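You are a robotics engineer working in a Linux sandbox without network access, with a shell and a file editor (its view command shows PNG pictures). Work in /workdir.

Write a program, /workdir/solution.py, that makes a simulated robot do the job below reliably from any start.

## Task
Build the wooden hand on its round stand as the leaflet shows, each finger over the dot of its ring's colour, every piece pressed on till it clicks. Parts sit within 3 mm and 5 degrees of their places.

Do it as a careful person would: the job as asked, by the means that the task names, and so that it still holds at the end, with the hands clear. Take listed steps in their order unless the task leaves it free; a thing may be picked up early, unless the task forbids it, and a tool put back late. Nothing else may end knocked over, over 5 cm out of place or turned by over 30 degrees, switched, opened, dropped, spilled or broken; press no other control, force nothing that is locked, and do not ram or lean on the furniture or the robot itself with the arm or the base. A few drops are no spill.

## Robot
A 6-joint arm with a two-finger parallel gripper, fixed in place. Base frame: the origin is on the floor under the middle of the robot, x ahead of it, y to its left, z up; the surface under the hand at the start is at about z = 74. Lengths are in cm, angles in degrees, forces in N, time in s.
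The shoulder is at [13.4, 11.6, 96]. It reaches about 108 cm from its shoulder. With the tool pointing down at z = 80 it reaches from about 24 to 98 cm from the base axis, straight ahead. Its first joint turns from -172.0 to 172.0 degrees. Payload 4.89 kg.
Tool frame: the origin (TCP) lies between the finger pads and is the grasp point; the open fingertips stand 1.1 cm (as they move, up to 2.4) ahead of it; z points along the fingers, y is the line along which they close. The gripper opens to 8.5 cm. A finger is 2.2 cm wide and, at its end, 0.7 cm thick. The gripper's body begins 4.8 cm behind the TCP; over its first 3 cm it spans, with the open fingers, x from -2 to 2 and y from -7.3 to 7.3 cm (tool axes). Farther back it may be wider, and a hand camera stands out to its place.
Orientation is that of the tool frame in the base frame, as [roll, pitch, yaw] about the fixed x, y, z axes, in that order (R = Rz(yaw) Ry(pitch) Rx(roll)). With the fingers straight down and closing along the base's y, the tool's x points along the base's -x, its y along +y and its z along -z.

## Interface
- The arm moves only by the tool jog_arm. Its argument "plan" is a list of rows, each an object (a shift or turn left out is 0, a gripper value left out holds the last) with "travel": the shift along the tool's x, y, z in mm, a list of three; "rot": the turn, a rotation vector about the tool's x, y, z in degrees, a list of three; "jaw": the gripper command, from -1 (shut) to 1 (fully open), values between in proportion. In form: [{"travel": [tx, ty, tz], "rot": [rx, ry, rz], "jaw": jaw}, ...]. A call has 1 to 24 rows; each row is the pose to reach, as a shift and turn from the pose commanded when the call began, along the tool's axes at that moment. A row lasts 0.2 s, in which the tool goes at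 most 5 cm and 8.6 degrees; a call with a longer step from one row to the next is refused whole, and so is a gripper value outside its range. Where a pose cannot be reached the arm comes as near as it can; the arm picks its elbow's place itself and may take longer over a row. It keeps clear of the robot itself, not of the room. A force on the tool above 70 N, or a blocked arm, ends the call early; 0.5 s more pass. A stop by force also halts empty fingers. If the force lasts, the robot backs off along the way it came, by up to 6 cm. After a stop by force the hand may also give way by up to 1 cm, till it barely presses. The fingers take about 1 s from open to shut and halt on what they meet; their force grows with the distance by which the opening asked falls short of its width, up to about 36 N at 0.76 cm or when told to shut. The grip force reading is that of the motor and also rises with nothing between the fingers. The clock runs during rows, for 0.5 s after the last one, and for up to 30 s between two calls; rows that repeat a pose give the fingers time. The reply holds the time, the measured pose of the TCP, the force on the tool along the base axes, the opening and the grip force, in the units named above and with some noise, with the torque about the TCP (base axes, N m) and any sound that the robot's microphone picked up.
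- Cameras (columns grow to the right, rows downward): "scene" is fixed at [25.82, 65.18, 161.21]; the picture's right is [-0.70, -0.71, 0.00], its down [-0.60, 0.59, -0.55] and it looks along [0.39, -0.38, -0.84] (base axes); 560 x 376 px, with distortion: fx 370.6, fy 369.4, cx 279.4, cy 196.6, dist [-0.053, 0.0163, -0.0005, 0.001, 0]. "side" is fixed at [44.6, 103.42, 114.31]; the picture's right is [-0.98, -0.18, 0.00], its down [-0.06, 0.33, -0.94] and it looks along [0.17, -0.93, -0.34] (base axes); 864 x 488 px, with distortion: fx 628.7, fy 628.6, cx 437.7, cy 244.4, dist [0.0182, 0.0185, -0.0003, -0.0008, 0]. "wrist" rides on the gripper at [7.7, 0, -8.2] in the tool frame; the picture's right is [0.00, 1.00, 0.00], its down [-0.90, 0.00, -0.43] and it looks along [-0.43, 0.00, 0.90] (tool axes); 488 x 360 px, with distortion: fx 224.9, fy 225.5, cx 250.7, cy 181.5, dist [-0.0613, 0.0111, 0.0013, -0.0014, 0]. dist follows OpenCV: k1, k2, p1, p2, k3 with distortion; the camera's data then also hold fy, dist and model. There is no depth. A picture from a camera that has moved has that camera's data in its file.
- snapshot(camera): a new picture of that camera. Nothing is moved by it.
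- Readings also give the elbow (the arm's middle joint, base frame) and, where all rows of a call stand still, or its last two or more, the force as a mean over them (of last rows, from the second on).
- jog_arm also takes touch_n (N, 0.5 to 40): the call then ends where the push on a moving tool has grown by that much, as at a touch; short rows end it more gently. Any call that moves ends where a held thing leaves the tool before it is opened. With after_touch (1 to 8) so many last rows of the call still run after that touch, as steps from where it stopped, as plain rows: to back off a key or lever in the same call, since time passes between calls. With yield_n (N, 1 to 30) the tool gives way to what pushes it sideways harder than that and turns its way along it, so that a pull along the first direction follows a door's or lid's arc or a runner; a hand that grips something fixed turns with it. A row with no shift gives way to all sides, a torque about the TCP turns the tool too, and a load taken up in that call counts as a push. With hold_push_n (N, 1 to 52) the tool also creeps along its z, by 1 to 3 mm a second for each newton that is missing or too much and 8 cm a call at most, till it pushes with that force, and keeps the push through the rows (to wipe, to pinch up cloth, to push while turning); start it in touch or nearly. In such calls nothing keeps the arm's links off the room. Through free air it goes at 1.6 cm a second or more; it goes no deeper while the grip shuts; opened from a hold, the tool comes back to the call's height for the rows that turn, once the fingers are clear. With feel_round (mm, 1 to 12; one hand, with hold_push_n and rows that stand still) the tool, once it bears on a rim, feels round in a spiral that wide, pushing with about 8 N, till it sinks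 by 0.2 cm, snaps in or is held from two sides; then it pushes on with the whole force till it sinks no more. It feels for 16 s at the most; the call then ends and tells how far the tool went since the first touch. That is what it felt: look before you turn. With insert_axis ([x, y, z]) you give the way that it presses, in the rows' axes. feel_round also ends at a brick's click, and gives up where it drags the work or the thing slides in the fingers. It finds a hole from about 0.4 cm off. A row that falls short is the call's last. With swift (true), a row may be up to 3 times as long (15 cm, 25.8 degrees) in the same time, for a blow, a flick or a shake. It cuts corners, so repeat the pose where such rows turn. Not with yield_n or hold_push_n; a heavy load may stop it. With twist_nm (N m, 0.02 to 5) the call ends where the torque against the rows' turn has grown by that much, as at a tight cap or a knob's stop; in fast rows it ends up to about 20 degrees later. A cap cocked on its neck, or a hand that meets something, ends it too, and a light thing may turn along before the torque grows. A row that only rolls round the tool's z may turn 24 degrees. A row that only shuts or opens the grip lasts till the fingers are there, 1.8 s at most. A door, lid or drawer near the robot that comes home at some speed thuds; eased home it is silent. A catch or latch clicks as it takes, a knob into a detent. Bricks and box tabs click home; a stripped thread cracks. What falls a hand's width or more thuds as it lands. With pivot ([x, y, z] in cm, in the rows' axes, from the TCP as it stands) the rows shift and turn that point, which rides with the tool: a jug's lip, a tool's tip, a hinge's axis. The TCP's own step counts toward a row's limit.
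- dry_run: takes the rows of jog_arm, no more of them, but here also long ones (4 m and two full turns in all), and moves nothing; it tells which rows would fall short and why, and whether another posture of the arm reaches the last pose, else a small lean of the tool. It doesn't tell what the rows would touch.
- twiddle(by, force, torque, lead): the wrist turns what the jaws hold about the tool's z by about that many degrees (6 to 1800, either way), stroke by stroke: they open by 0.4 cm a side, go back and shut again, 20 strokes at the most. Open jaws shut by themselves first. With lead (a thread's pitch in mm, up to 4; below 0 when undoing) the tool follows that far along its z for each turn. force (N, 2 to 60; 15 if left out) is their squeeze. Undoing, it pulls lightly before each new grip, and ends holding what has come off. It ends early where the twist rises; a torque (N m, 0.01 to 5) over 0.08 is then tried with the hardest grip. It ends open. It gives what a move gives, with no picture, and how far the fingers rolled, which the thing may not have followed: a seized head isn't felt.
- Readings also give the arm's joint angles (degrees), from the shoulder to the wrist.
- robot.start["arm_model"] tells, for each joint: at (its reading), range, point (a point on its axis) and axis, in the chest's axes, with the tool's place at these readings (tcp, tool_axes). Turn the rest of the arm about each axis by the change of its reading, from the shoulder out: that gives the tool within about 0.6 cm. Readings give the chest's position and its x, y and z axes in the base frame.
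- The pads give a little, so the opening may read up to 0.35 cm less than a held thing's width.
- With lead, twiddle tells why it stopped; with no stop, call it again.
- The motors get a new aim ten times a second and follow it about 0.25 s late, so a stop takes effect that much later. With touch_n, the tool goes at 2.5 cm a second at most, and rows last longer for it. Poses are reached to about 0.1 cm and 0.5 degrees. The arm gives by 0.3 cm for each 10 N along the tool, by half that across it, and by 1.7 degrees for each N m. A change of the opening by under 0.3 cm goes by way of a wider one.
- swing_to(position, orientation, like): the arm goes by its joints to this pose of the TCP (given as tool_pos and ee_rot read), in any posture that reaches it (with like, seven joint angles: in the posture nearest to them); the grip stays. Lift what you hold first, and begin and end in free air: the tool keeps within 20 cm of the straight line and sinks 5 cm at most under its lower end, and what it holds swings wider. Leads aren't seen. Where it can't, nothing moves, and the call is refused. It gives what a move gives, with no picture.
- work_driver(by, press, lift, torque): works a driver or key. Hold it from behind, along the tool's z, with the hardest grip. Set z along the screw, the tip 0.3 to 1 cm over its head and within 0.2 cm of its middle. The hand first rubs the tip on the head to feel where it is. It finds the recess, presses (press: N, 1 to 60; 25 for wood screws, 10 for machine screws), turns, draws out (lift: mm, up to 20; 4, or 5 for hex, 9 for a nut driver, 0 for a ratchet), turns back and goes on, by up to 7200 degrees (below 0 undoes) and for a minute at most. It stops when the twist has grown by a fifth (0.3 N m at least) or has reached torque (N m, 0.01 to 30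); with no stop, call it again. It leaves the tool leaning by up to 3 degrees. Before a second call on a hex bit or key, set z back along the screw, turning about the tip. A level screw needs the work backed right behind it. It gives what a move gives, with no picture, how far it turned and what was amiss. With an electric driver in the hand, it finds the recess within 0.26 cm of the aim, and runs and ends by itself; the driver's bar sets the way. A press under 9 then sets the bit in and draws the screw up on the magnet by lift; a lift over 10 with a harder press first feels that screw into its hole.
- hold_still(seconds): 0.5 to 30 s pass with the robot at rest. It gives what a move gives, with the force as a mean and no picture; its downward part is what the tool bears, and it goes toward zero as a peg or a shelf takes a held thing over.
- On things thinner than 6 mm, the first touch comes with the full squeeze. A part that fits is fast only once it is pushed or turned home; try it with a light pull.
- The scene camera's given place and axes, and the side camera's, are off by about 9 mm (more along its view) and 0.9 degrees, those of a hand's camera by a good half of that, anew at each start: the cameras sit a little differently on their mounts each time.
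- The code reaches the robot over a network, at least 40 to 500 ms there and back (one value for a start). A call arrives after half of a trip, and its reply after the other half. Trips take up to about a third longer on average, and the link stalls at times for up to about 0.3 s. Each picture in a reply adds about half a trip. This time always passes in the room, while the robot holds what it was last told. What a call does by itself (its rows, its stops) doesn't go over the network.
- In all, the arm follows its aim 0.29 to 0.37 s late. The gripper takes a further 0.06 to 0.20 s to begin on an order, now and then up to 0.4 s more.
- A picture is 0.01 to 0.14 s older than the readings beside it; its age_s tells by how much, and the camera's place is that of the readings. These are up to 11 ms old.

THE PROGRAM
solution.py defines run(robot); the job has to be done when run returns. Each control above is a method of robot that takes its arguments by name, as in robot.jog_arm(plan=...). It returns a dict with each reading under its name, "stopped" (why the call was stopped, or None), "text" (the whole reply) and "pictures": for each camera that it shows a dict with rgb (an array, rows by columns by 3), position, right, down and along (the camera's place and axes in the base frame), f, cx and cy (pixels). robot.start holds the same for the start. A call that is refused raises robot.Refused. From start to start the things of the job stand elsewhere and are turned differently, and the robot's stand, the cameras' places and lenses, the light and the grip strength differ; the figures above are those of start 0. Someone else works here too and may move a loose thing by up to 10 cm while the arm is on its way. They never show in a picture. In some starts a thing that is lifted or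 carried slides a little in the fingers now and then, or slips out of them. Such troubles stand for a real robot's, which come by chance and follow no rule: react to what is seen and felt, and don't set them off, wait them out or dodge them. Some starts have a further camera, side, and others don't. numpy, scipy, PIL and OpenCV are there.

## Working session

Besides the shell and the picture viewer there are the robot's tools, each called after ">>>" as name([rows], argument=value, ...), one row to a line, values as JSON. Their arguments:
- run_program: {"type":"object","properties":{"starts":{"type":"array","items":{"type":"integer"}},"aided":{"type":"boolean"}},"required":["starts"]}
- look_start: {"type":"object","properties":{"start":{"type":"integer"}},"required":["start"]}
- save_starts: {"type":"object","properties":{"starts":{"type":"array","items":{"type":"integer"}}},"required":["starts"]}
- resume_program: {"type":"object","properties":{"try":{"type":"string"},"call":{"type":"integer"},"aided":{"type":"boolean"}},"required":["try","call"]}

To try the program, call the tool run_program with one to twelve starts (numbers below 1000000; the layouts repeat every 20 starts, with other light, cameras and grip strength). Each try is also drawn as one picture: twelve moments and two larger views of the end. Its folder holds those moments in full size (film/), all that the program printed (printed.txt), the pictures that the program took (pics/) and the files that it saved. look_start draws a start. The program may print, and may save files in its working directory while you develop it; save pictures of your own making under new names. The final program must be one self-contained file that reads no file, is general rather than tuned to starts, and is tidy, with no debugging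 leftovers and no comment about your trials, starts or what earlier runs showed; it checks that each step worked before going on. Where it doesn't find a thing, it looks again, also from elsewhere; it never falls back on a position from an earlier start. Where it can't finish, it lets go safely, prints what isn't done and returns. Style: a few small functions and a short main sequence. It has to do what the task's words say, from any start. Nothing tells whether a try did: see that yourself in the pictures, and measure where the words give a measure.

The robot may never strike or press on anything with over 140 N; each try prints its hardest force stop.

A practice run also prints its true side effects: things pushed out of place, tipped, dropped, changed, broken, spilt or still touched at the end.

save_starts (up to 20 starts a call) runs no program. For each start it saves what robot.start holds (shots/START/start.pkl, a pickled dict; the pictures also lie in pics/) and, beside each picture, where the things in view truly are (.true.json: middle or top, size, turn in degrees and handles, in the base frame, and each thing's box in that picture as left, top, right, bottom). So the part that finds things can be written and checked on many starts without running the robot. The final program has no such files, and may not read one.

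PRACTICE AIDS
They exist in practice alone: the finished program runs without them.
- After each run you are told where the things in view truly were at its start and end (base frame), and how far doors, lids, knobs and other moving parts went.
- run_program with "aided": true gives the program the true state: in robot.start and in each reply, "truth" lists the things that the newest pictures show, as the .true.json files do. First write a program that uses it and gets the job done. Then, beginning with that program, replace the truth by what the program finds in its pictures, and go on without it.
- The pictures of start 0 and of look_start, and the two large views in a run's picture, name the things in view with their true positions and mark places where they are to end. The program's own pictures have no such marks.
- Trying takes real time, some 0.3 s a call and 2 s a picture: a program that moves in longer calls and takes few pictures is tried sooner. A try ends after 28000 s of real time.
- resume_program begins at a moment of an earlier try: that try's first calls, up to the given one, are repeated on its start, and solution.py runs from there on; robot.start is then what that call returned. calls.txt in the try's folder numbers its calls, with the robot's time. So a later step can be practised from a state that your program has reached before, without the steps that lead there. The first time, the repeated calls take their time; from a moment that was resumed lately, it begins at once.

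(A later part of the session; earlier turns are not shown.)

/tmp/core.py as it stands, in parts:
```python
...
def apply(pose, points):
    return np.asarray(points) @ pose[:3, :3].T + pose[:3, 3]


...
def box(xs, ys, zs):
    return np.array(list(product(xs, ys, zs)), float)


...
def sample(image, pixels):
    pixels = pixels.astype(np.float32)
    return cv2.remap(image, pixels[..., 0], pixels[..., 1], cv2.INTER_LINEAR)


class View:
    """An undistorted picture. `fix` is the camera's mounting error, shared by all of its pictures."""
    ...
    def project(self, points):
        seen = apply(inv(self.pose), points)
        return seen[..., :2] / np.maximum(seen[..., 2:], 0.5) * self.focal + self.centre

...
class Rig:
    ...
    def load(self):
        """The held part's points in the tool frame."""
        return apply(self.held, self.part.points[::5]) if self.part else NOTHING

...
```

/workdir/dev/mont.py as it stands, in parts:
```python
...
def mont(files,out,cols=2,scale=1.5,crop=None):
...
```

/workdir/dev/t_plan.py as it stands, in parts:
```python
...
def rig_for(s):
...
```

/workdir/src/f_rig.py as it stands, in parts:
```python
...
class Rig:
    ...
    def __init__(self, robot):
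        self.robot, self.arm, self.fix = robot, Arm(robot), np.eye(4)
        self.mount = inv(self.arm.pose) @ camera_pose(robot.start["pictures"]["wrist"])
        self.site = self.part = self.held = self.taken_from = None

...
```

```bash
cd /workdir && cat dev/off.py dev/t_plan.py dev/t_drop.py dev/t_held2.py dev/t_th2.py; cat runs/013_start19/notes.txt | cut -c1-170 | head -150
```

```text
import sys,os,time,importlib,glob; sys.path.insert(0,'/workdir/dev'); os.chdir('/workdir')
from data import *; from mont import mont
src=''.join(open(f).read() for f in sorted(glob.glob('src/[a-y]_*.py')))
open('/tmp/core.py','w').write(src+open('dev/tail_dev.py').read()); sys.path.insert(0,'/tmp')
from core import *
def mkview(e,fix): return View(e['pic'],fix,[apply(e['pose'],p) for p in gripper_fingers(e['gap'])+[box((-2.4, 2.4), (-7.6, 7.6), (-6, -4.7))]])
def views(d,tag,fix): return [mkview(e,fix) for e in d['log'] if e['tag']==tag and e['cam']=='wrist']
NAMES={'wooden wrist':WRIST,'wooden palm':PALM,'wooden thumb':THUMB,**{f.name:f for f in FINGERS}}
def true_pose(t):
    p=NAMES[t['name']]; T=frame([*t['centre'][:2],t['foot_top_z'][0]],yaw=t['yaw'])
    return T@frame([{PALM:1.1,THUMB:.43}.get(p,0),0,0])
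def draw(v,pieces,scale=3,pad=14,size=None):
    P,uv,n,_=v.outline(pieces,2); c=v.project(np.vstack(pieces))
    lo=np.maximum(c.min(0)-pad,0).astype(int); hi=np.maximum((c.max(0)+pad).astype(int),lo+5)
    im=np.pad(v.rgb,((0,200),(0,200),(0,0)))[lo[1]:hi[1],lo[0]:hi[0],::-1].clip(0,255).astype(np.uint8)
    if im.size==0: return np.zeros((5,5,3),np.uint8)
    if size: scale=size/max(im.shape[:2])
    im=cv2.resize(im,None,fx=scale,fy=scale,interpolation=cv2.INTER_CUBIC)
    for p in (uv-lo+0.5)*scale-0.5: cv2.circle(im,(int(round(p[0])),int(round(p[1]))),1,(255,0,255),-1)
    return im
def calib(d):
    fix=np.eye(4); vs=views(d,'stand',fix); S=frame(d['S'])
    S,m=fit(STAND.wood,S,vs,[2,2,1,.01,.01,.01,.7,.7,.7,.7,.7,.7],(16,12,8,6,4,3,2,2,2))
    return fix,S,m
import core
class _Out:
    def write(s,t): sys.stdout.write(t)
    def flush(s): pass
def verbose(on=True):
    if on: core._ST.update(f=_Out(),n=0,t=0,truth={})
    else: core._ST.pop('f',None)
print=core._print
from off import *
import json
class R: pass
def rig_for(s):
    r=R(); r.start=pickle.load(open(f'shots/{s}/start.pkl','rb')); rig=Rig(r); tr={}
    for f in glob.glob(f'shots/{s}/pics/*.true.json'):
        for t in json.load(open(f))['things']: tr[t['name']]=t
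    S=np.array(tr['black-ringed finger']['centre'][:2])+(3.5,-15)
    site=rig.site=Site(frame((S[0]+5,S[1],74))); site.hand[:2,3]=S; site.pins=dict(zip(('red','black','green','blue'),FINGER_PINS))
    for n,p in NAMES.items():
        if n in tr and tr[n]['tilt']<20: site.loose[p]=true_pose(tr[n])
    return rig
if __name__=='__main__':
  for s in range(20):
    rig=rig_for(s); site=rig.site; out=f'{s}:'; t=time.time()
    for p in LEAFLET_ORDER:
        if p in site.loose:
            try:
                g,T,final=choose(rig,p,site.loose[p]); out+=f" {p.name[:3]}:{'S' if final else 'MOVE'} h{p.holds.index(g.hold)} t{g.lean} d{(g.held@g.hold.grip)[2,3]:.1f} o{g.opening-g.hold.width:.1f} |"
            except Trouble as e: out+=f' {p.name[:3]}:FAIL |'
            del site.loose[p]
        site.built.append(p)
    print(out.replace(' h0 t0','').replace(' o2.0',''),round(time.time()-t))
from t_plan import *
from collections import Counter
rng=np.random.default_rng(int(sys.argv[1])); N=int(sys.argv[2]); tally=Counter(); t0=time.time()
for n in range(N):
    s=int(rng.integers(20)); rig=rig_for(s); site=rig.site; i=int(rng.integers(7)); p=LEAFLET_ORDER[i]
    if p not in site.loose: continue
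    a=site.loose.pop(p)[:3,3]
    for q in LEAFLET_ORDER[:i]: site.built.append(q); site.loose.pop(q,None)
    others=cKDTree(np.vstack([site.hand_points()]+[apply(T,q.points) for q,T in site.loose.items()]))
    while True:
        xy=a+(site.hand[:3,3]-a)*max(0,rng.uniform(-1,1))+rng.normal(0,4,3); rest=p.rests[int(rng.integers(1,min(3,len(p.rests))))]
        T=frame(xy,yaw=rng.uniform(0,360))@rest; P=apply(T,p.points); g=site.ground(P)
        if g.max()-g.min()>0.1 and rng.random()<.97: continue
        T=raised(T,(g-P[:,2]).max()); P=apply(T,p.points)
        if others.query(P[P[:,2]>g+.3])[0].min()>0.25: break
    T0=T; chain=''; t=time.time()
    for step in range(4):
        site.loose[p]=T
        try: g,T,final=choose(rig,p,T)
        except Trouble: chain+='X'; break
        chain+='S' if final else 'U' if T[2,2]>.9 else 'L'
        if final: break
    tally[p.name.split()[-1],chain]+=1
    if chain[-1]!='S':
        m=apply(T0,p.middle); print(s,p.name[:5],chain,'rel hand',(m-site.hand[:3,3]).round(0),'r',norm(m[:2]-[6,0]).round(),'board x',apply(inv(site.board),m)[0].round(),'axis',round(heading(T0[:3,2])),'near',others.query(P[P[:,2]>site.ground(P)+.3])[0].min().round(1),'t',round(time.time()-t),flush=True)
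print(sorted(tally.items()),round(time.time()-t0))
from lg import *
TN={p.name:n for n,p in NAMES.items()}
def ctr(p,T):
    P=p.points; return apply(T,(P.min(0)+P.max(0))/2)
def held_fit(e,p,screens,pen):
    view=View(e['pic'],e['fix'].copy(),placed(e['pose'],screens)).apart_from(e['hand'])
    c=np.array([0,0,apply(inv(e['held']),[0,0,1.2])[2]]); yaw=0 if abs(e['held'][1,1])>.7 or p.round else 90
    if p.round: yaw=heading(inv(e['held'])[:3,1])-90
    grip=frame(c,yaw=yaw); base=e['pose']@e['held']@grip
    view.given=inv(base)@view.given; pieces=placed(inv(grip),p.wood); down=-base[2,:3]
    fits=[(*fit(pieces,frame(down*s),[view],[.15,.03,.3,.5,5,6 if p is THUMB else .3],(6,4,3,2,2,2)),s) for s in np.arange(0,2.5,.4)]
    T,m,s=max(fits,key=lambda f:f[1]-pen*norm(f[0][:3,3]))
    return base@T@inv(grip),m,view,placed(T,pieces)
BODY=[box((-2.2,2.2),(-7.3,7.3),(-6,-4.8))]
res={}; ims=[]
for run in sorted(glob.glob(f'runs/{sys.argv[1]}')):
    L=getlog(run[5:]); out=run[9:]+':'
    for k,e in enumerate(L):
        if e['part'] and TN[e['part']] in e['truth'] and e['truth'][TN[e['part']]]!=L[k-1]['truth'].get(TN[e['part']]):
            p=PARTS[e['part']]; t=e['truth'][TN[p.name]]; T0=e['pose']@e['held']
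            if T0[2,2]<.9: continue
            for name,scr in (('old',None),('open',BODY),('scr',BODY+gripper_fingers(e['gap']))):
                T,m,v,pc=(T0,1,0,0) if scr is None else held_fit(e,p,scr,.1)
                d=np.array(t['centre'])-ctr(p,T); dy=0 if p.round else (t['yaw']-heading(T[:3,0])+180)%360-180; dt=angle(T[:3,2],UP)-t['tilt']
                res.setdefault((p.name.split()[-1],'over' if norm(T0[:2,3]-e['hand'][:2,3])<6 else 'free',name),[]).append((norm(d[:2]),d[2],dy,dt,m))
                if name=='open' and (norm(d)>0.25 or abs(dy)>2.5 or abs(dt)>2.5): out+=f" | p{k+1} {p.name[:5]} {d.round(1)} y{dy:.0f} t{dt:.0f} m{m:.2f}"; ims.append(draw(v,pc,size=300))
    print(out)
for k,r in sorted(res.items()):
    r=np.array(r); print(k,len(r),'rms',np.sqrt((r[:,:4]**2).mean(0)).round(2),'max',abs(r[:,:4]).max(0).round(1),'match',r[:,4].min().round(2),r[:,4].mean().round(2))
if ims: mont(ims[:16],'v/a.png',8,1)
from lg import *
for run in sorted(glob.glob(f'runs/{sys.argv[1]}')):
    L=getlog(run[5:]); out=run[9:]+':'
    for k,e in enumerate(L):
        nxt=L[k+1]['part'] if k+1<len(L) else None
        t=e['truth'].get('wooden thumb')
        if t and t['tilt']<20 and (e['part']=='thumb' or nxt=='thumb'):
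            out+=(' | ' if e['part'] is None else ' ')+'%.1f'%((t['yaw']-heading(e['pose'][:3,1])+180)%180-90)+(f"(t{t['tilt']})" if t['tilt']>1 else '')
            if e['part'] and not nxt and 'thumb' in L[k+1]['built']: out+=' final %.1f'%(L[k+1]['truth']['wooden thumb']['yaw']-L[k+1]['truth']['wooden palm']['yaw'])
    print(out)
[18 p8 t40] calibrated 0.90 [55.03,31.42,76.65,0.0,-0.0,-90.0] [-0.29,0.29,-0.3,0.2,0.4,-0.1]
[32 p15 t75] surveyed hand 0.93 [55.03,31.42,76.66,0.0,-0.0,-90.0]
[32 p15 t75] seen blue-ringed finger 0.95 [66.95,53.0,74.9,0.5,-0.7,-0.8]
[32 p15 t75] seen black-ringed finger 0.94 [51.55,46.43,74.85,0.3,-0.1,-0.1]
[32 p15 t75] seen thumb 0.92 [45.41,37.64,74.85,0.7,0.5,22.9]
[32 p15 t75] seen wrist 0.92 [37.53,29.97,74.05,-0.2,-0.0,1.7]
[32 p15 t75] seen green-ringed finger 0.90 [51.49,17.45,74.88,0.2,0.3,1.3]
[32 p15 t75] seen palm 0.85 [67.76,27.48,74.79,0.0,0.2,33.9]
[32 p15 t75] seen red-ringed finger 0.80 [58.03,10.36,74.87,-0.5,-0.1,-1.4]
[38 p18 t104] seen black-ringed finger 0.94 [51.57,46.42,74.86,0.5,-0.5,0.4]
[38 p18 t104] seen wrist 0.93 [37.5,29.94,74.05,-0.0,0.2,1.4]
[38 p18 t104] seen green-ringed finger 0.89 [51.39,17.5,74.92,0.1,-1.2,2.2]
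[38 p18 t104] seen thumb 0.87 [45.42,37.61,74.81,0.9,0.1,23.3]
[38 p18 t104] chose wrist seat (0, 0, 1.8) 0 0 1.00 [37.51,29.94,76.85,179.9,-0.2,-146.2]
[41 p19 t114] hover 0.98
[43 p19 t122] gripped 4.41 [0.6,-0.4,0.6] [0.15,-0.03,0.12,-0.0,-0.2,-0.2]
[45 p20 t124] in hand 0.74 [0.02,-0.05,-0.03,0.4,0.4,-0.0] [37.41,29.97,85.7,0.5,0.3,33.6]
[47 p21 t128] track 0.96 [0.0,-0.0,0.0,-0.0,-0.0,0.0]
[48 p21 t133] above [0.01,0.08,2.63,0.2,0.0,0.3]
[50 p21 t136] settled [0.03,-0.01,2.77,-0.5,-0.1,-0.2]
[51 p21 t138]    > jog_arm [] stopped in row 10: the force on the tool changed by as much as was asked; the commanded pose now lies on the row's line, as far along as the
[51 p21 t138] touched  [0.9,0.2,0.3] [-0.03,-0.09,1.16,-0.5,-0.1,-0.2]
[52 p21 t142]    > jog_arm ['heard: snap'] stopped in row 10: it sank and bears again, or is held from two sides; the commanded pose is now the measured one [55.12, 31.48
[52 p21 t142] felt heard: snap [0.1,0.6,0.9] [-0.03,-0.01,-0.17,0.4,0.4,-0.4] stopped in row 10: it sank and bears again, or is held from two sides; the commanded pose is
[62 p24 t161] inspected wrist 0.94 0.80 [-0.0,-0.0,0.02,0.1,0.0,-0.2] [55.03,31.4,76.66,0.0,-0.0,-90.0]
[62 p24 t161] PRINT wrist: clicked on
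[68 p27 t172] seen blue-ringed finger 0.94 [66.98,53.08,74.85,0.4,-0.1,-0.4]
[68 p27 t172] seen red-ringed finger 0.86 [58.0,10.52,74.86,-0.0,-0.1,-2.1]
[68 p27 t172] seen palm 0.86 [67.68,27.48,74.81,0.0,0.2,34.2]
[68 p27 t172] seen thumb 0.60 [45.43,37.7,74.8,0.7,0.1,23.1]
[68 p27 t172] seen green-ringed finger 0.58 [51.59,17.52,74.84,-0.1,-0.0,2.3]
[68 p27 t172] seen black-ringed finger 0.58 [51.55,46.38,74.82,-0.2,0.5,0.9]
[68 p27 t172] chose palm seat (2, 0, 4.6) 0 -15 1.00 [69.75,28.89,81.23,180.0,-15.2,-145.8]
[72 p28 t185] hover 0.92
[74 p28 t190] gripped 2.41 [-0.3,0.9,-0.4] [0.07,-0.06,-0.07,0.1,0.2,-0.0]
[76 p29 t192] in hand 0.92 [0.02,-0.02,0.09,0.7,0.2,-0.0] [67.78,27.33,85.76,0.9,-0.0,34.1]
[78 p30 t198] track 0.89 [0.0,0.0,-0.0,0.0,-0.0,0.0]
[79 p30 t200] above [-0.1,0.07,2.6,-0.1,0.2,0.2]
[80 p30 t202] settled [-0.02,0.0,2.78,0.2,-0.1,-0.3]
[81 p30 t204]    > jog_arm [] stopped in row 9: the force on the tool changed by as much as was asked; the commanded pose now lies on the row's line, as far along as the 
[81 p30 t204] touched  [0.3,0.3,0.3] [0.05,-0.05,1.22,0.3,-0.1,-0.3]
[82 p30 t214]    > jog_arm [] stopped in row 10: it sank and bears again, or is held from two sides; the commanded pose is now the measured one [55.23, 28.45, 87.41] 2.41
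[82 p30 t214] felt  [-0.8,0.8,1.4] [0.1,-0.42,-0.21,2.7,0.8,0.8] stopped in row 10: it sank and bears again, or is held from two sides; the commanded pose is now the meas
[83 p30 t222]    > jog_arm [] stopped in row 10: it sank and bears again, or is held from two sides; the commanded pose is now the measured one [55.04, 28.64, 87.32] 2.41
[83 p30 t222] felt  [1.8,-0.3,1.3] [-0.09,-0.23,-0.3,2.0,-1.2,1.7] stopped in row 10: it sank and bears again, or is held from two sides; the commanded pose is now the me
[83 p30 t222] PRINT palm: the palm did not click
[85 p31 t224] in hand 0.83 [0.01,0.13,0.38,3.7,0.8,-0.0] [54.92,31.47,85.99,0.3,5.8,-88.3]
[88 p32 t231] in hand 0.73 [0.01,-0.08,-0.57,-0.2,0.4,0.4] [39.61,19.69,85.13,0.2,0.7,26.7]
[91 p32 t242]    > jog_arm [] stopped in row 16: the force on the tool changed by as much as was asked; the commanded pose now lies on the row's line, as far along as the
[91 p32 t242] put down [0.5,-0.1,0.2] [-0.02,-0.0,-0.41,0.0,-0.0,0.4]
[108 p39 t282] surveyed hand 0.93 [55.07,31.42,76.66,0.0,-0.0,-90.0]
[108 p39 t282] seen blue-ringed finger 0.96 [66.96,52.98,74.85,0.4,-0.3,-0.9]
[108 p39 t282] seen black-ringed finger 0.95 [51.56,46.44,74.82,0.3,0.0,1.1]
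[108 p39 t282] seen thumb 0.92 [45.41,37.67,74.83,1.6,0.4,20.4]
[108 p39 t282] seen red-ringed finger 0.80 [57.99,10.44,74.84,0.2,0.6,-1.6]
[108 p39 t282] seen palm 0.79 [39.62,19.78,73.95,0.3,0.2,26.1]
[108 p39 t282] seen green-ringed finger 0.69 [51.53,17.45,74.87,0.2,0.1,0.6]
[115 p42 t308] seen green-ringed finger 0.92 [51.49,17.42,74.87,0.3,-0.6,1.7]
[115 p42 t308] seen thumb 0.85 [45.38,37.59,74.79,1.2,0.1,23.3]
[115 p42 t308] seen red-ringed finger 0.85 [57.91,10.43,74.94,0.3,0.2,-2.5]
[115 p42 t308] seen palm 0.77 [39.64,19.78,74.02,0.5,-0.0,26.4]
[115 p42 t308] chose palm seat (0, 0, 4.6) 0 0 1.00 [39.66,19.74,79.42,179.5,0.0,-153.6]
[118 p43 t318] hover 0.72
[120 p43 t325] gripped 2.41 [-0.4,0.1,0.0] [0.03,0.03,0.08,-0.0,-0.2,-0.2]
[122 p44 t327] in hand 0.68 [0.03,-0.03,-0.57,-0.0,0.0,1.4] [39.67,19.72,85.1,0.4,0.0,27.6]
[125 p45 t334] track 0.91 [-0.0,-0.01,0.0,-0.0,0.0,-0.0]
[126 p45 t336] above [-0.09,0.18,2.75,0.0,0.2,-0.1]
[130 p45 t343] settled [-0.01,-0.07,2.87,0.1,-0.2,0.1]
[131 p45 t345]    > jog_arm [] stopped in row 9: the force on the tool changed by as much as was asked; the commanded pose now lies on the row's line, as far along as the
[131 p45 t345] touched  [-0.2,0.1,1.2] [0.12,-0.02,1.37,0.1,-0.1,0.1]
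[132 p45 t351]    > jog_arm ['heard: snap'] stopped in row 10: it sank and bears again, or is held from two sides; the commanded pose is now the measured one [55.05, 31.4
[132 p45 t351] felt heard: snap [0.3,-1.1,0.7] [-0.06,0.05,0.03,0.5,0.7,0.1] stopped in row 10: it sank and bears again, or is held from two sides; the commanded pose is 
[142 p48 t370] inspected palm 0.83 0.84 [0.02,0.02,-0.04,0.2,-0.1,-0.0] [55.06,31.42,76.64,0.0,-0.0,-91.3]
[142 p48 t370] dots {'red': -2.85, 'black': -0.95, 'green': 0.95, 'blue': 2.85} 0.84
[142 p48 t370] PRINT palm: clicked on
[148 p51 t382] seen black-ringed finger 0.96 [51.53,46.42,74.82,0.1,0.0,-1.0]
[148 p51 t382] seen blue-ringed finger 0.92 [66.93,53.01,74.8,0.3,-0.3,-2.2]
[148 p51 t382] seen thumb 0.91 [45.43,37.67,74.82,0.3,-0.2,25.6]
[148 p51 t382] chose black-ringed finger seat (0, 0, 3) 0 0 1.00 [51.54,46.41,79.12,179.9,0.0,-143.4]
[151 p52 t390] hover 0.92
[153 p52 t396] gripped 1.56 [-0.8,0.8,0.3] [0.01,0.0,-0.0,-0.0,0.2,0.1]
[155 p53 t398] in hand 0.72 [0.01,-0.02,-0.1,0.5,0.7,-0.0] [51.45,46.39,85.58,1.1,0.2,36.7]
[157 p54 t403] track 0.82 [-0.01,0.0,0.0,-0.0,-0.0,0.0]
[158 p54 t405] above [-0.03,-0.01,2.81,0.0,0.1,0.1]
[158 p54 t405] settled [-0.03,-0.01,2.81,0.0,0.1,0.1]
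[159 p54 t408]    > jog_arm [] stopped in row 10: the force on the tool changed by as much as was asked; the commanded pose now lies on the row's line, as far along as th
[159 p54 t408] touched  [1.0,0.5,0.9] [0.04,-0.06,0.86,0.0,0.1,0.1]
[160 p54 t414]    > jog_arm ['heard: snap'] stopped in row 10: it sank and bears again, or is held from two sides; the commanded pose is now the measured one [55.08, 32.5
[160 p54 t414] felt heard: snap [-0.2,0.5,1.1] [-0.09,0.12,-0.33,-0.5,-0.6,0.0] stopped in row 10: it sank and bears again, or is held from two sides; the commanded pose 
[170 p57 t434] inspected black-ringed finger 0.87 0.96 [-0.01,-0.02,0.02,0.0,0.0,0.2] [55.06,31.43,76.65,0.0,0.0,-91.3]
[170 p57 t434] PRINT black-ringed finger: clicked on
[176 p60 t446] seen thumb 0.91 [45.44,37.75,74.72,1.3,0.0,28.0]
[176 p60 t446] seen green-ringed finger 0.91 [51.5,17.42,74.83,0.0,0.1,3.6]
[176 p60 t446] seen red-ringed finger 0.87 [57.98,10.42,74.88,-0.1,-0.2,-1.5]
[176 p60 t446] chose green-ringed finger seat (0, 0, 3) 0 0 1.00 [51.5,17.42,79.13,179.9,-0.1,-159.5]
[179 p61 t454] hover 0.87
[181 p61 t460] gripped 1.53 [-0.2,1.8,0.3] [0.12,0.04,0.02,0.2,0.1,-0.2]
[183 p62 t462] in hand 0.71 [0.02,-0.03,-0.01,1.2,0.4,-0.0] [51.21,17.55,85.8,1.5,0.1,20.3]
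[185 p63 t467] track 0.91 [0.0,0.0,0.0,-0.0,-0.0,0.0]
[186 p63 t472] above [-0.17,-0.2,2.77,-0.0,-0.2,-0.0]
[190 p63 t478] settled [0.09,0.0,2.78,-0.0,-0.2,-0.0]
[191 p63 t481]    > jog_arm [] stopped in row 10: the force on the tool changed by as much as was asked; the commanded pose now lies on the row's line, as far along as th
[191 p63 t481] touched  [0.0,0.8,0.8] [0.11,0.02,0.97,-0.0,-0.2,-0.0]
[192 p63 t490]    > jog_arm ['heard: snap'] stopped in row 10: it sank and bears again, or is held from two sides; the commanded pose is now the measured one [55.08, 30.3
[192 p63 t490] felt heard: snap [-0.2,0.0,1.3] [-0.09,0.0,-0.37,-0.6,-0.6,-0.0] stopped in row 10: it sank and bears again, or is held from two sides; the commanded pose 
[202 p66 t509] inspected green-ringed finger 0.87 0.90 [-0.02,-0.03,-0.01,-0.1,0.2,0.1] [55.06,31.42,76.65,0.0,0.0,-91.5]
[202 p66 t509] PRINT green-ringed finger: clicked on
[208 p69 t521] seen red-ringed finger 0.86 [58.01,10.43,74.86,0.1,-0.1,-0.9]
[208 p69 t521] seen thumb 0.83 [45.38,37.76,74.77,1.5,0.2,29.0]
[208 p69 t521] chose red-ringed finger seat (0, 0, 3) 0 0 1.00 [58.0,10.42,79.16,179.9,0.1,-168.3]
[211 p70 t529] hover 0.86
[213 p70 t536] gripped 1.57 [-0.7,2.9,0.0] [-0.14,-0.09,0.06,0.2,0.1,-0.1]
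[215 p71 t538] in hand 0.54 [0.02,-0.04,-0.04,1.6,0.4,-0.0] [58.1,10.41,85.69,1.7,0.0,11.6]
[217 p72 t544] track 0.94 [-0.0,0.0,0.0,-0.0,-0.0,0.0]
[218 p72 t548] above [-0.01,0.05,2.81,-0.1,-0.1,-0.0]
[222 p72 t555] settled [-0.05,0.01,2.81,-0.1,-0.1,0.5]
[223 p72 t557]    > jog_arm [] stopped in row 9: the force on the tool changed by as much as was asked; the commanded pose now lies on the row's line, as far along as the
[223 p72 t557] touched  [-0.6,0.0,-0.9] [-0.06,-0.02,1.21,-0.1,-0.1,0.4]
[224 p72 t560]    > jog_arm ['heard: snap'] stopped in row 10: it sank and bears again, or is held from two sides; the commanded pose is now the measured one [55.19, 34.4
[224 p72 t560] felt heard: snap [-0.8,0.3,1.5] [-0.11,0.06,0.27,-0.1,0.1,0.5] stopped in row 10: it sank and bears again, or is held from two sides; the commanded pose is
[234 p75 t579] inspected red-ringed finger 0.87 0.94 [-0.0,0.04,0.01,0.4,-0.0,0.2] [55.06,31.43,76.65,0.0,0.0,-91.4]
[234 p75 t579] PRINT red-ringed finger: clicked on
[240 p78 t593] seen blue-ringed finger 0.96 [66.94,53.01,74.81,0.2,0.0,2.7]
[240 p78 t593] chose blue-ringed finger seat (0, 0, 3) 0 0 1.00 [66.94,53.0,79.11,179.8,0.1,-139.1]
[244 p79 t602] hover 0.96
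[246 p79 t608] gripped 1.52 [0.3,0.3,0.9] [-0.19,0.01,-0.05,-0.1,0.0,-0.0]
[247 p79 t610]    > jog_arm [] stopped in row 6: the held thing left the tool; the commanded pose is now the measured one [66.86, 52.88, 90.03] 0.0
[247 p79 t610] PRINT blue-ringed finger: the move stopped early: stopped in row 6: the held thing left the tool; the commanded pose is now the measured one
[263 p86 t651] surveyed hand 0.70 [55.05,31.43,76.64,0.0,0.0,-91.5]
[263 p86 t651] seen thumb 0.89 [45.39,37.64,74.8,0.5,0.9,23.0]
[263 p86 t651] seen blue-ringed finger 0.70 [66.3,51.81,75.81,172.7,86.9,157.7]
[269 p89 t676] seen blue-ringed finger 0.74 [66.24,51.92,75.79,-178.6,87.3,165.1]
[269 p89 t676] chose blue-ringed finger lying (0, 0, 3) 0 -90 1.00 [69.21,51.05,77.7,180.0,2.7,-16.2]
[274 p90 t706] hover 0.84
[276 p90 t713] gripped 1.50 [0.8,-0.5,0.7] [0.13,-0.03,-0.15,0.2,-0.1,-0.2]
[278 p91 t715] in hand 0.82 [-0.01,-0.01,-0.18,-0.0,-0.1,-0.2] [65.99,51.93,86.54,-175.9,-87.4,-20.6]
[281 p92 t722] in hand 0.76 [0.11,-0.01,0.2,-0.9,0.6,0.5] [41.34,52.08,86.86,174.5,-88.9,-122.1]
[284 p92 t732]    > jog_arm [] stopped in row 8: the force on the tool changed by as much as was asked; the commanded pose now lies on the row's line, as far along as the
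[284 p92 t732] put down [0.2,0.5,-0.9] [0.04,-0.02,0.15,-0.3,-0.0,0.2]
[294 p95 t752] seen thumb 0.90 [45.37,37.67,74.83,1.4,-0.2,22.3]
[294 p95 t752] seen blue-ringed finger 0.71 [41.3,52.14,74.92,-178.2,88.1,52.3]
[294 p95 t752] chose blue-ringed finger upright (0, 0, 3) 0 -70 1.00 [38.86,49.18,76.91,-180.0,21.9,-129.5]
[297 p96 t761] hover 0.89
[299 p96 t769] gripped 1.35 [-0.2,0.5,0.8] [0.03,-0.1,0.18,0.1,-0.2,0.1]
[301 p97 t771] in hand 0.85 [0.01,-0.02,-0.02,0.2,-0.2,0.7] [41.34,52.03,86.48,-176.7,-88.0,-132.0]
[306 p98 t782] in hand 0.93 [-0.01,-0.08,0.1,0.2,-0.1,-0.0] [39.04,49.45,85.83,-0.0,-0.6,91.4]
[309 p98 t793]    > jog_arm [] stopped in row 10: the force on the tool changed by as much as was asked; the commanded pose now lies on the row's line, as far along as th
[309 p98 t793] put down [-0.2,0.0,0.8] [-0.0,-0.01,0.14,0.1,0.3,0.2]
[320 p101 t818] seen blue-ringed finger 0.95 [39.13,49.47,74.03,-0.4,-0.2,93.8]
[320 p101 t818] seen thumb 0.85 [45.28,37.7,74.9,0.9,0.5,25.2]
```

View /workdir/start0/pics/000_scene.png

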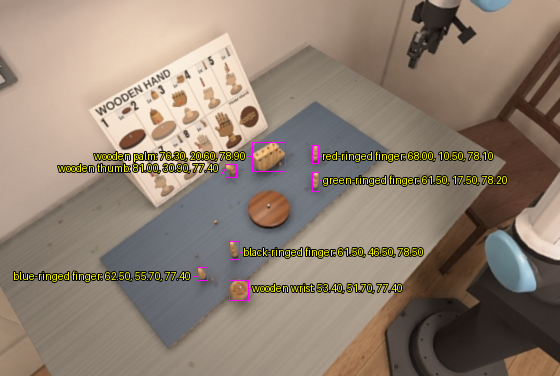

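```bash
cd /workdir && cat > dev/t_edge.py <<'E'
from t_plan import *
ims=[]
for s in range(20):
    rig=rig_for(s); st=pickle.load(open(f'shots/{s}/start.pkl','rb')); v=View(st['pictures']['scene'],np.eye(4))
    xs,ys=np.arange(120,10,-.5),np.arange(110,-60,-.5)
    g=box(xs,ys,[74]).reshape(len(xs),len(ys),3); im=sample(v.rgb,v.project(g))[...,::-1].clip(0,255).astype(np.uint8).copy()
    for p in apply(rig.site.board,box((-21,-26),range(-30,31,6),[0])): cv2.circle(im,(int((110-p[1])*2),int((120-p[0])*2)),2,(0,0,255),-1)
    cv2.putText(im,str(s),(5,18),0,.6,(0,255,255),2); ims.append(im)
mont(ims,'v/a.png',4,1)
E
python3 dev/t_edge.py; cat runs/01[23]*/notes.txt runs/011*/notes.txt | grep -E 'hover' | awk '{print $5}' | sort -n | head -8 | xargs; cat runs/01[23]*/notes.txt | grep -E 'inspected' | sed 's/-ringed finger//' | awk '{print $7,$6,$5}' | sort -n | head -8 | xargs; cat runs/01[123]*/notes.txt | grep dots | cut -d' ' -f5- | sort | uniq -c | awk '{print $NF}' | xargs;  cat runs/01[123]*/notes.txt | grep dots | cut -d' ' -f5-12 | sort | uniq -c; cat runs/01[23]*/notes.txt | grep 'inspected palm' | sed 's/.*,//' | xargs; cat runs/01[23]*/notes.txt | grep track | awk '{print $5}' | sort -n | head -5 | xargs
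```

```text
0.00 0.72 0.79 0.83 0.83 0.83 0.84 0.84
0.68 0.94 wrist 0.70 0.94 wrist 0.70 0.96 wrist 0.74 0.96 wrist 0.75 0.94 wrist 0.76 0.95 wrist 0.76 0.96 wrist 0.78 0.75 palm
0.66 0.68 0.69 0.74 0.76 0.77 0.79 0.84 0.86 0.87 1.05 1.12 1.32
     14 {'red': -2.85, 'black': -0.95, 'green': 0.95, 'blue': 2.85}
-90.3] -90.2] -89.5] -89.8] -90.2] -89.7] -90.5] -89.4] -91.3] -90.1] -89.3] -89.8] -90.2] -90.4]
0.77 0.78 0.79 0.79 0.80cat: 'runs/011*/notes.txt': No such file or directory
```

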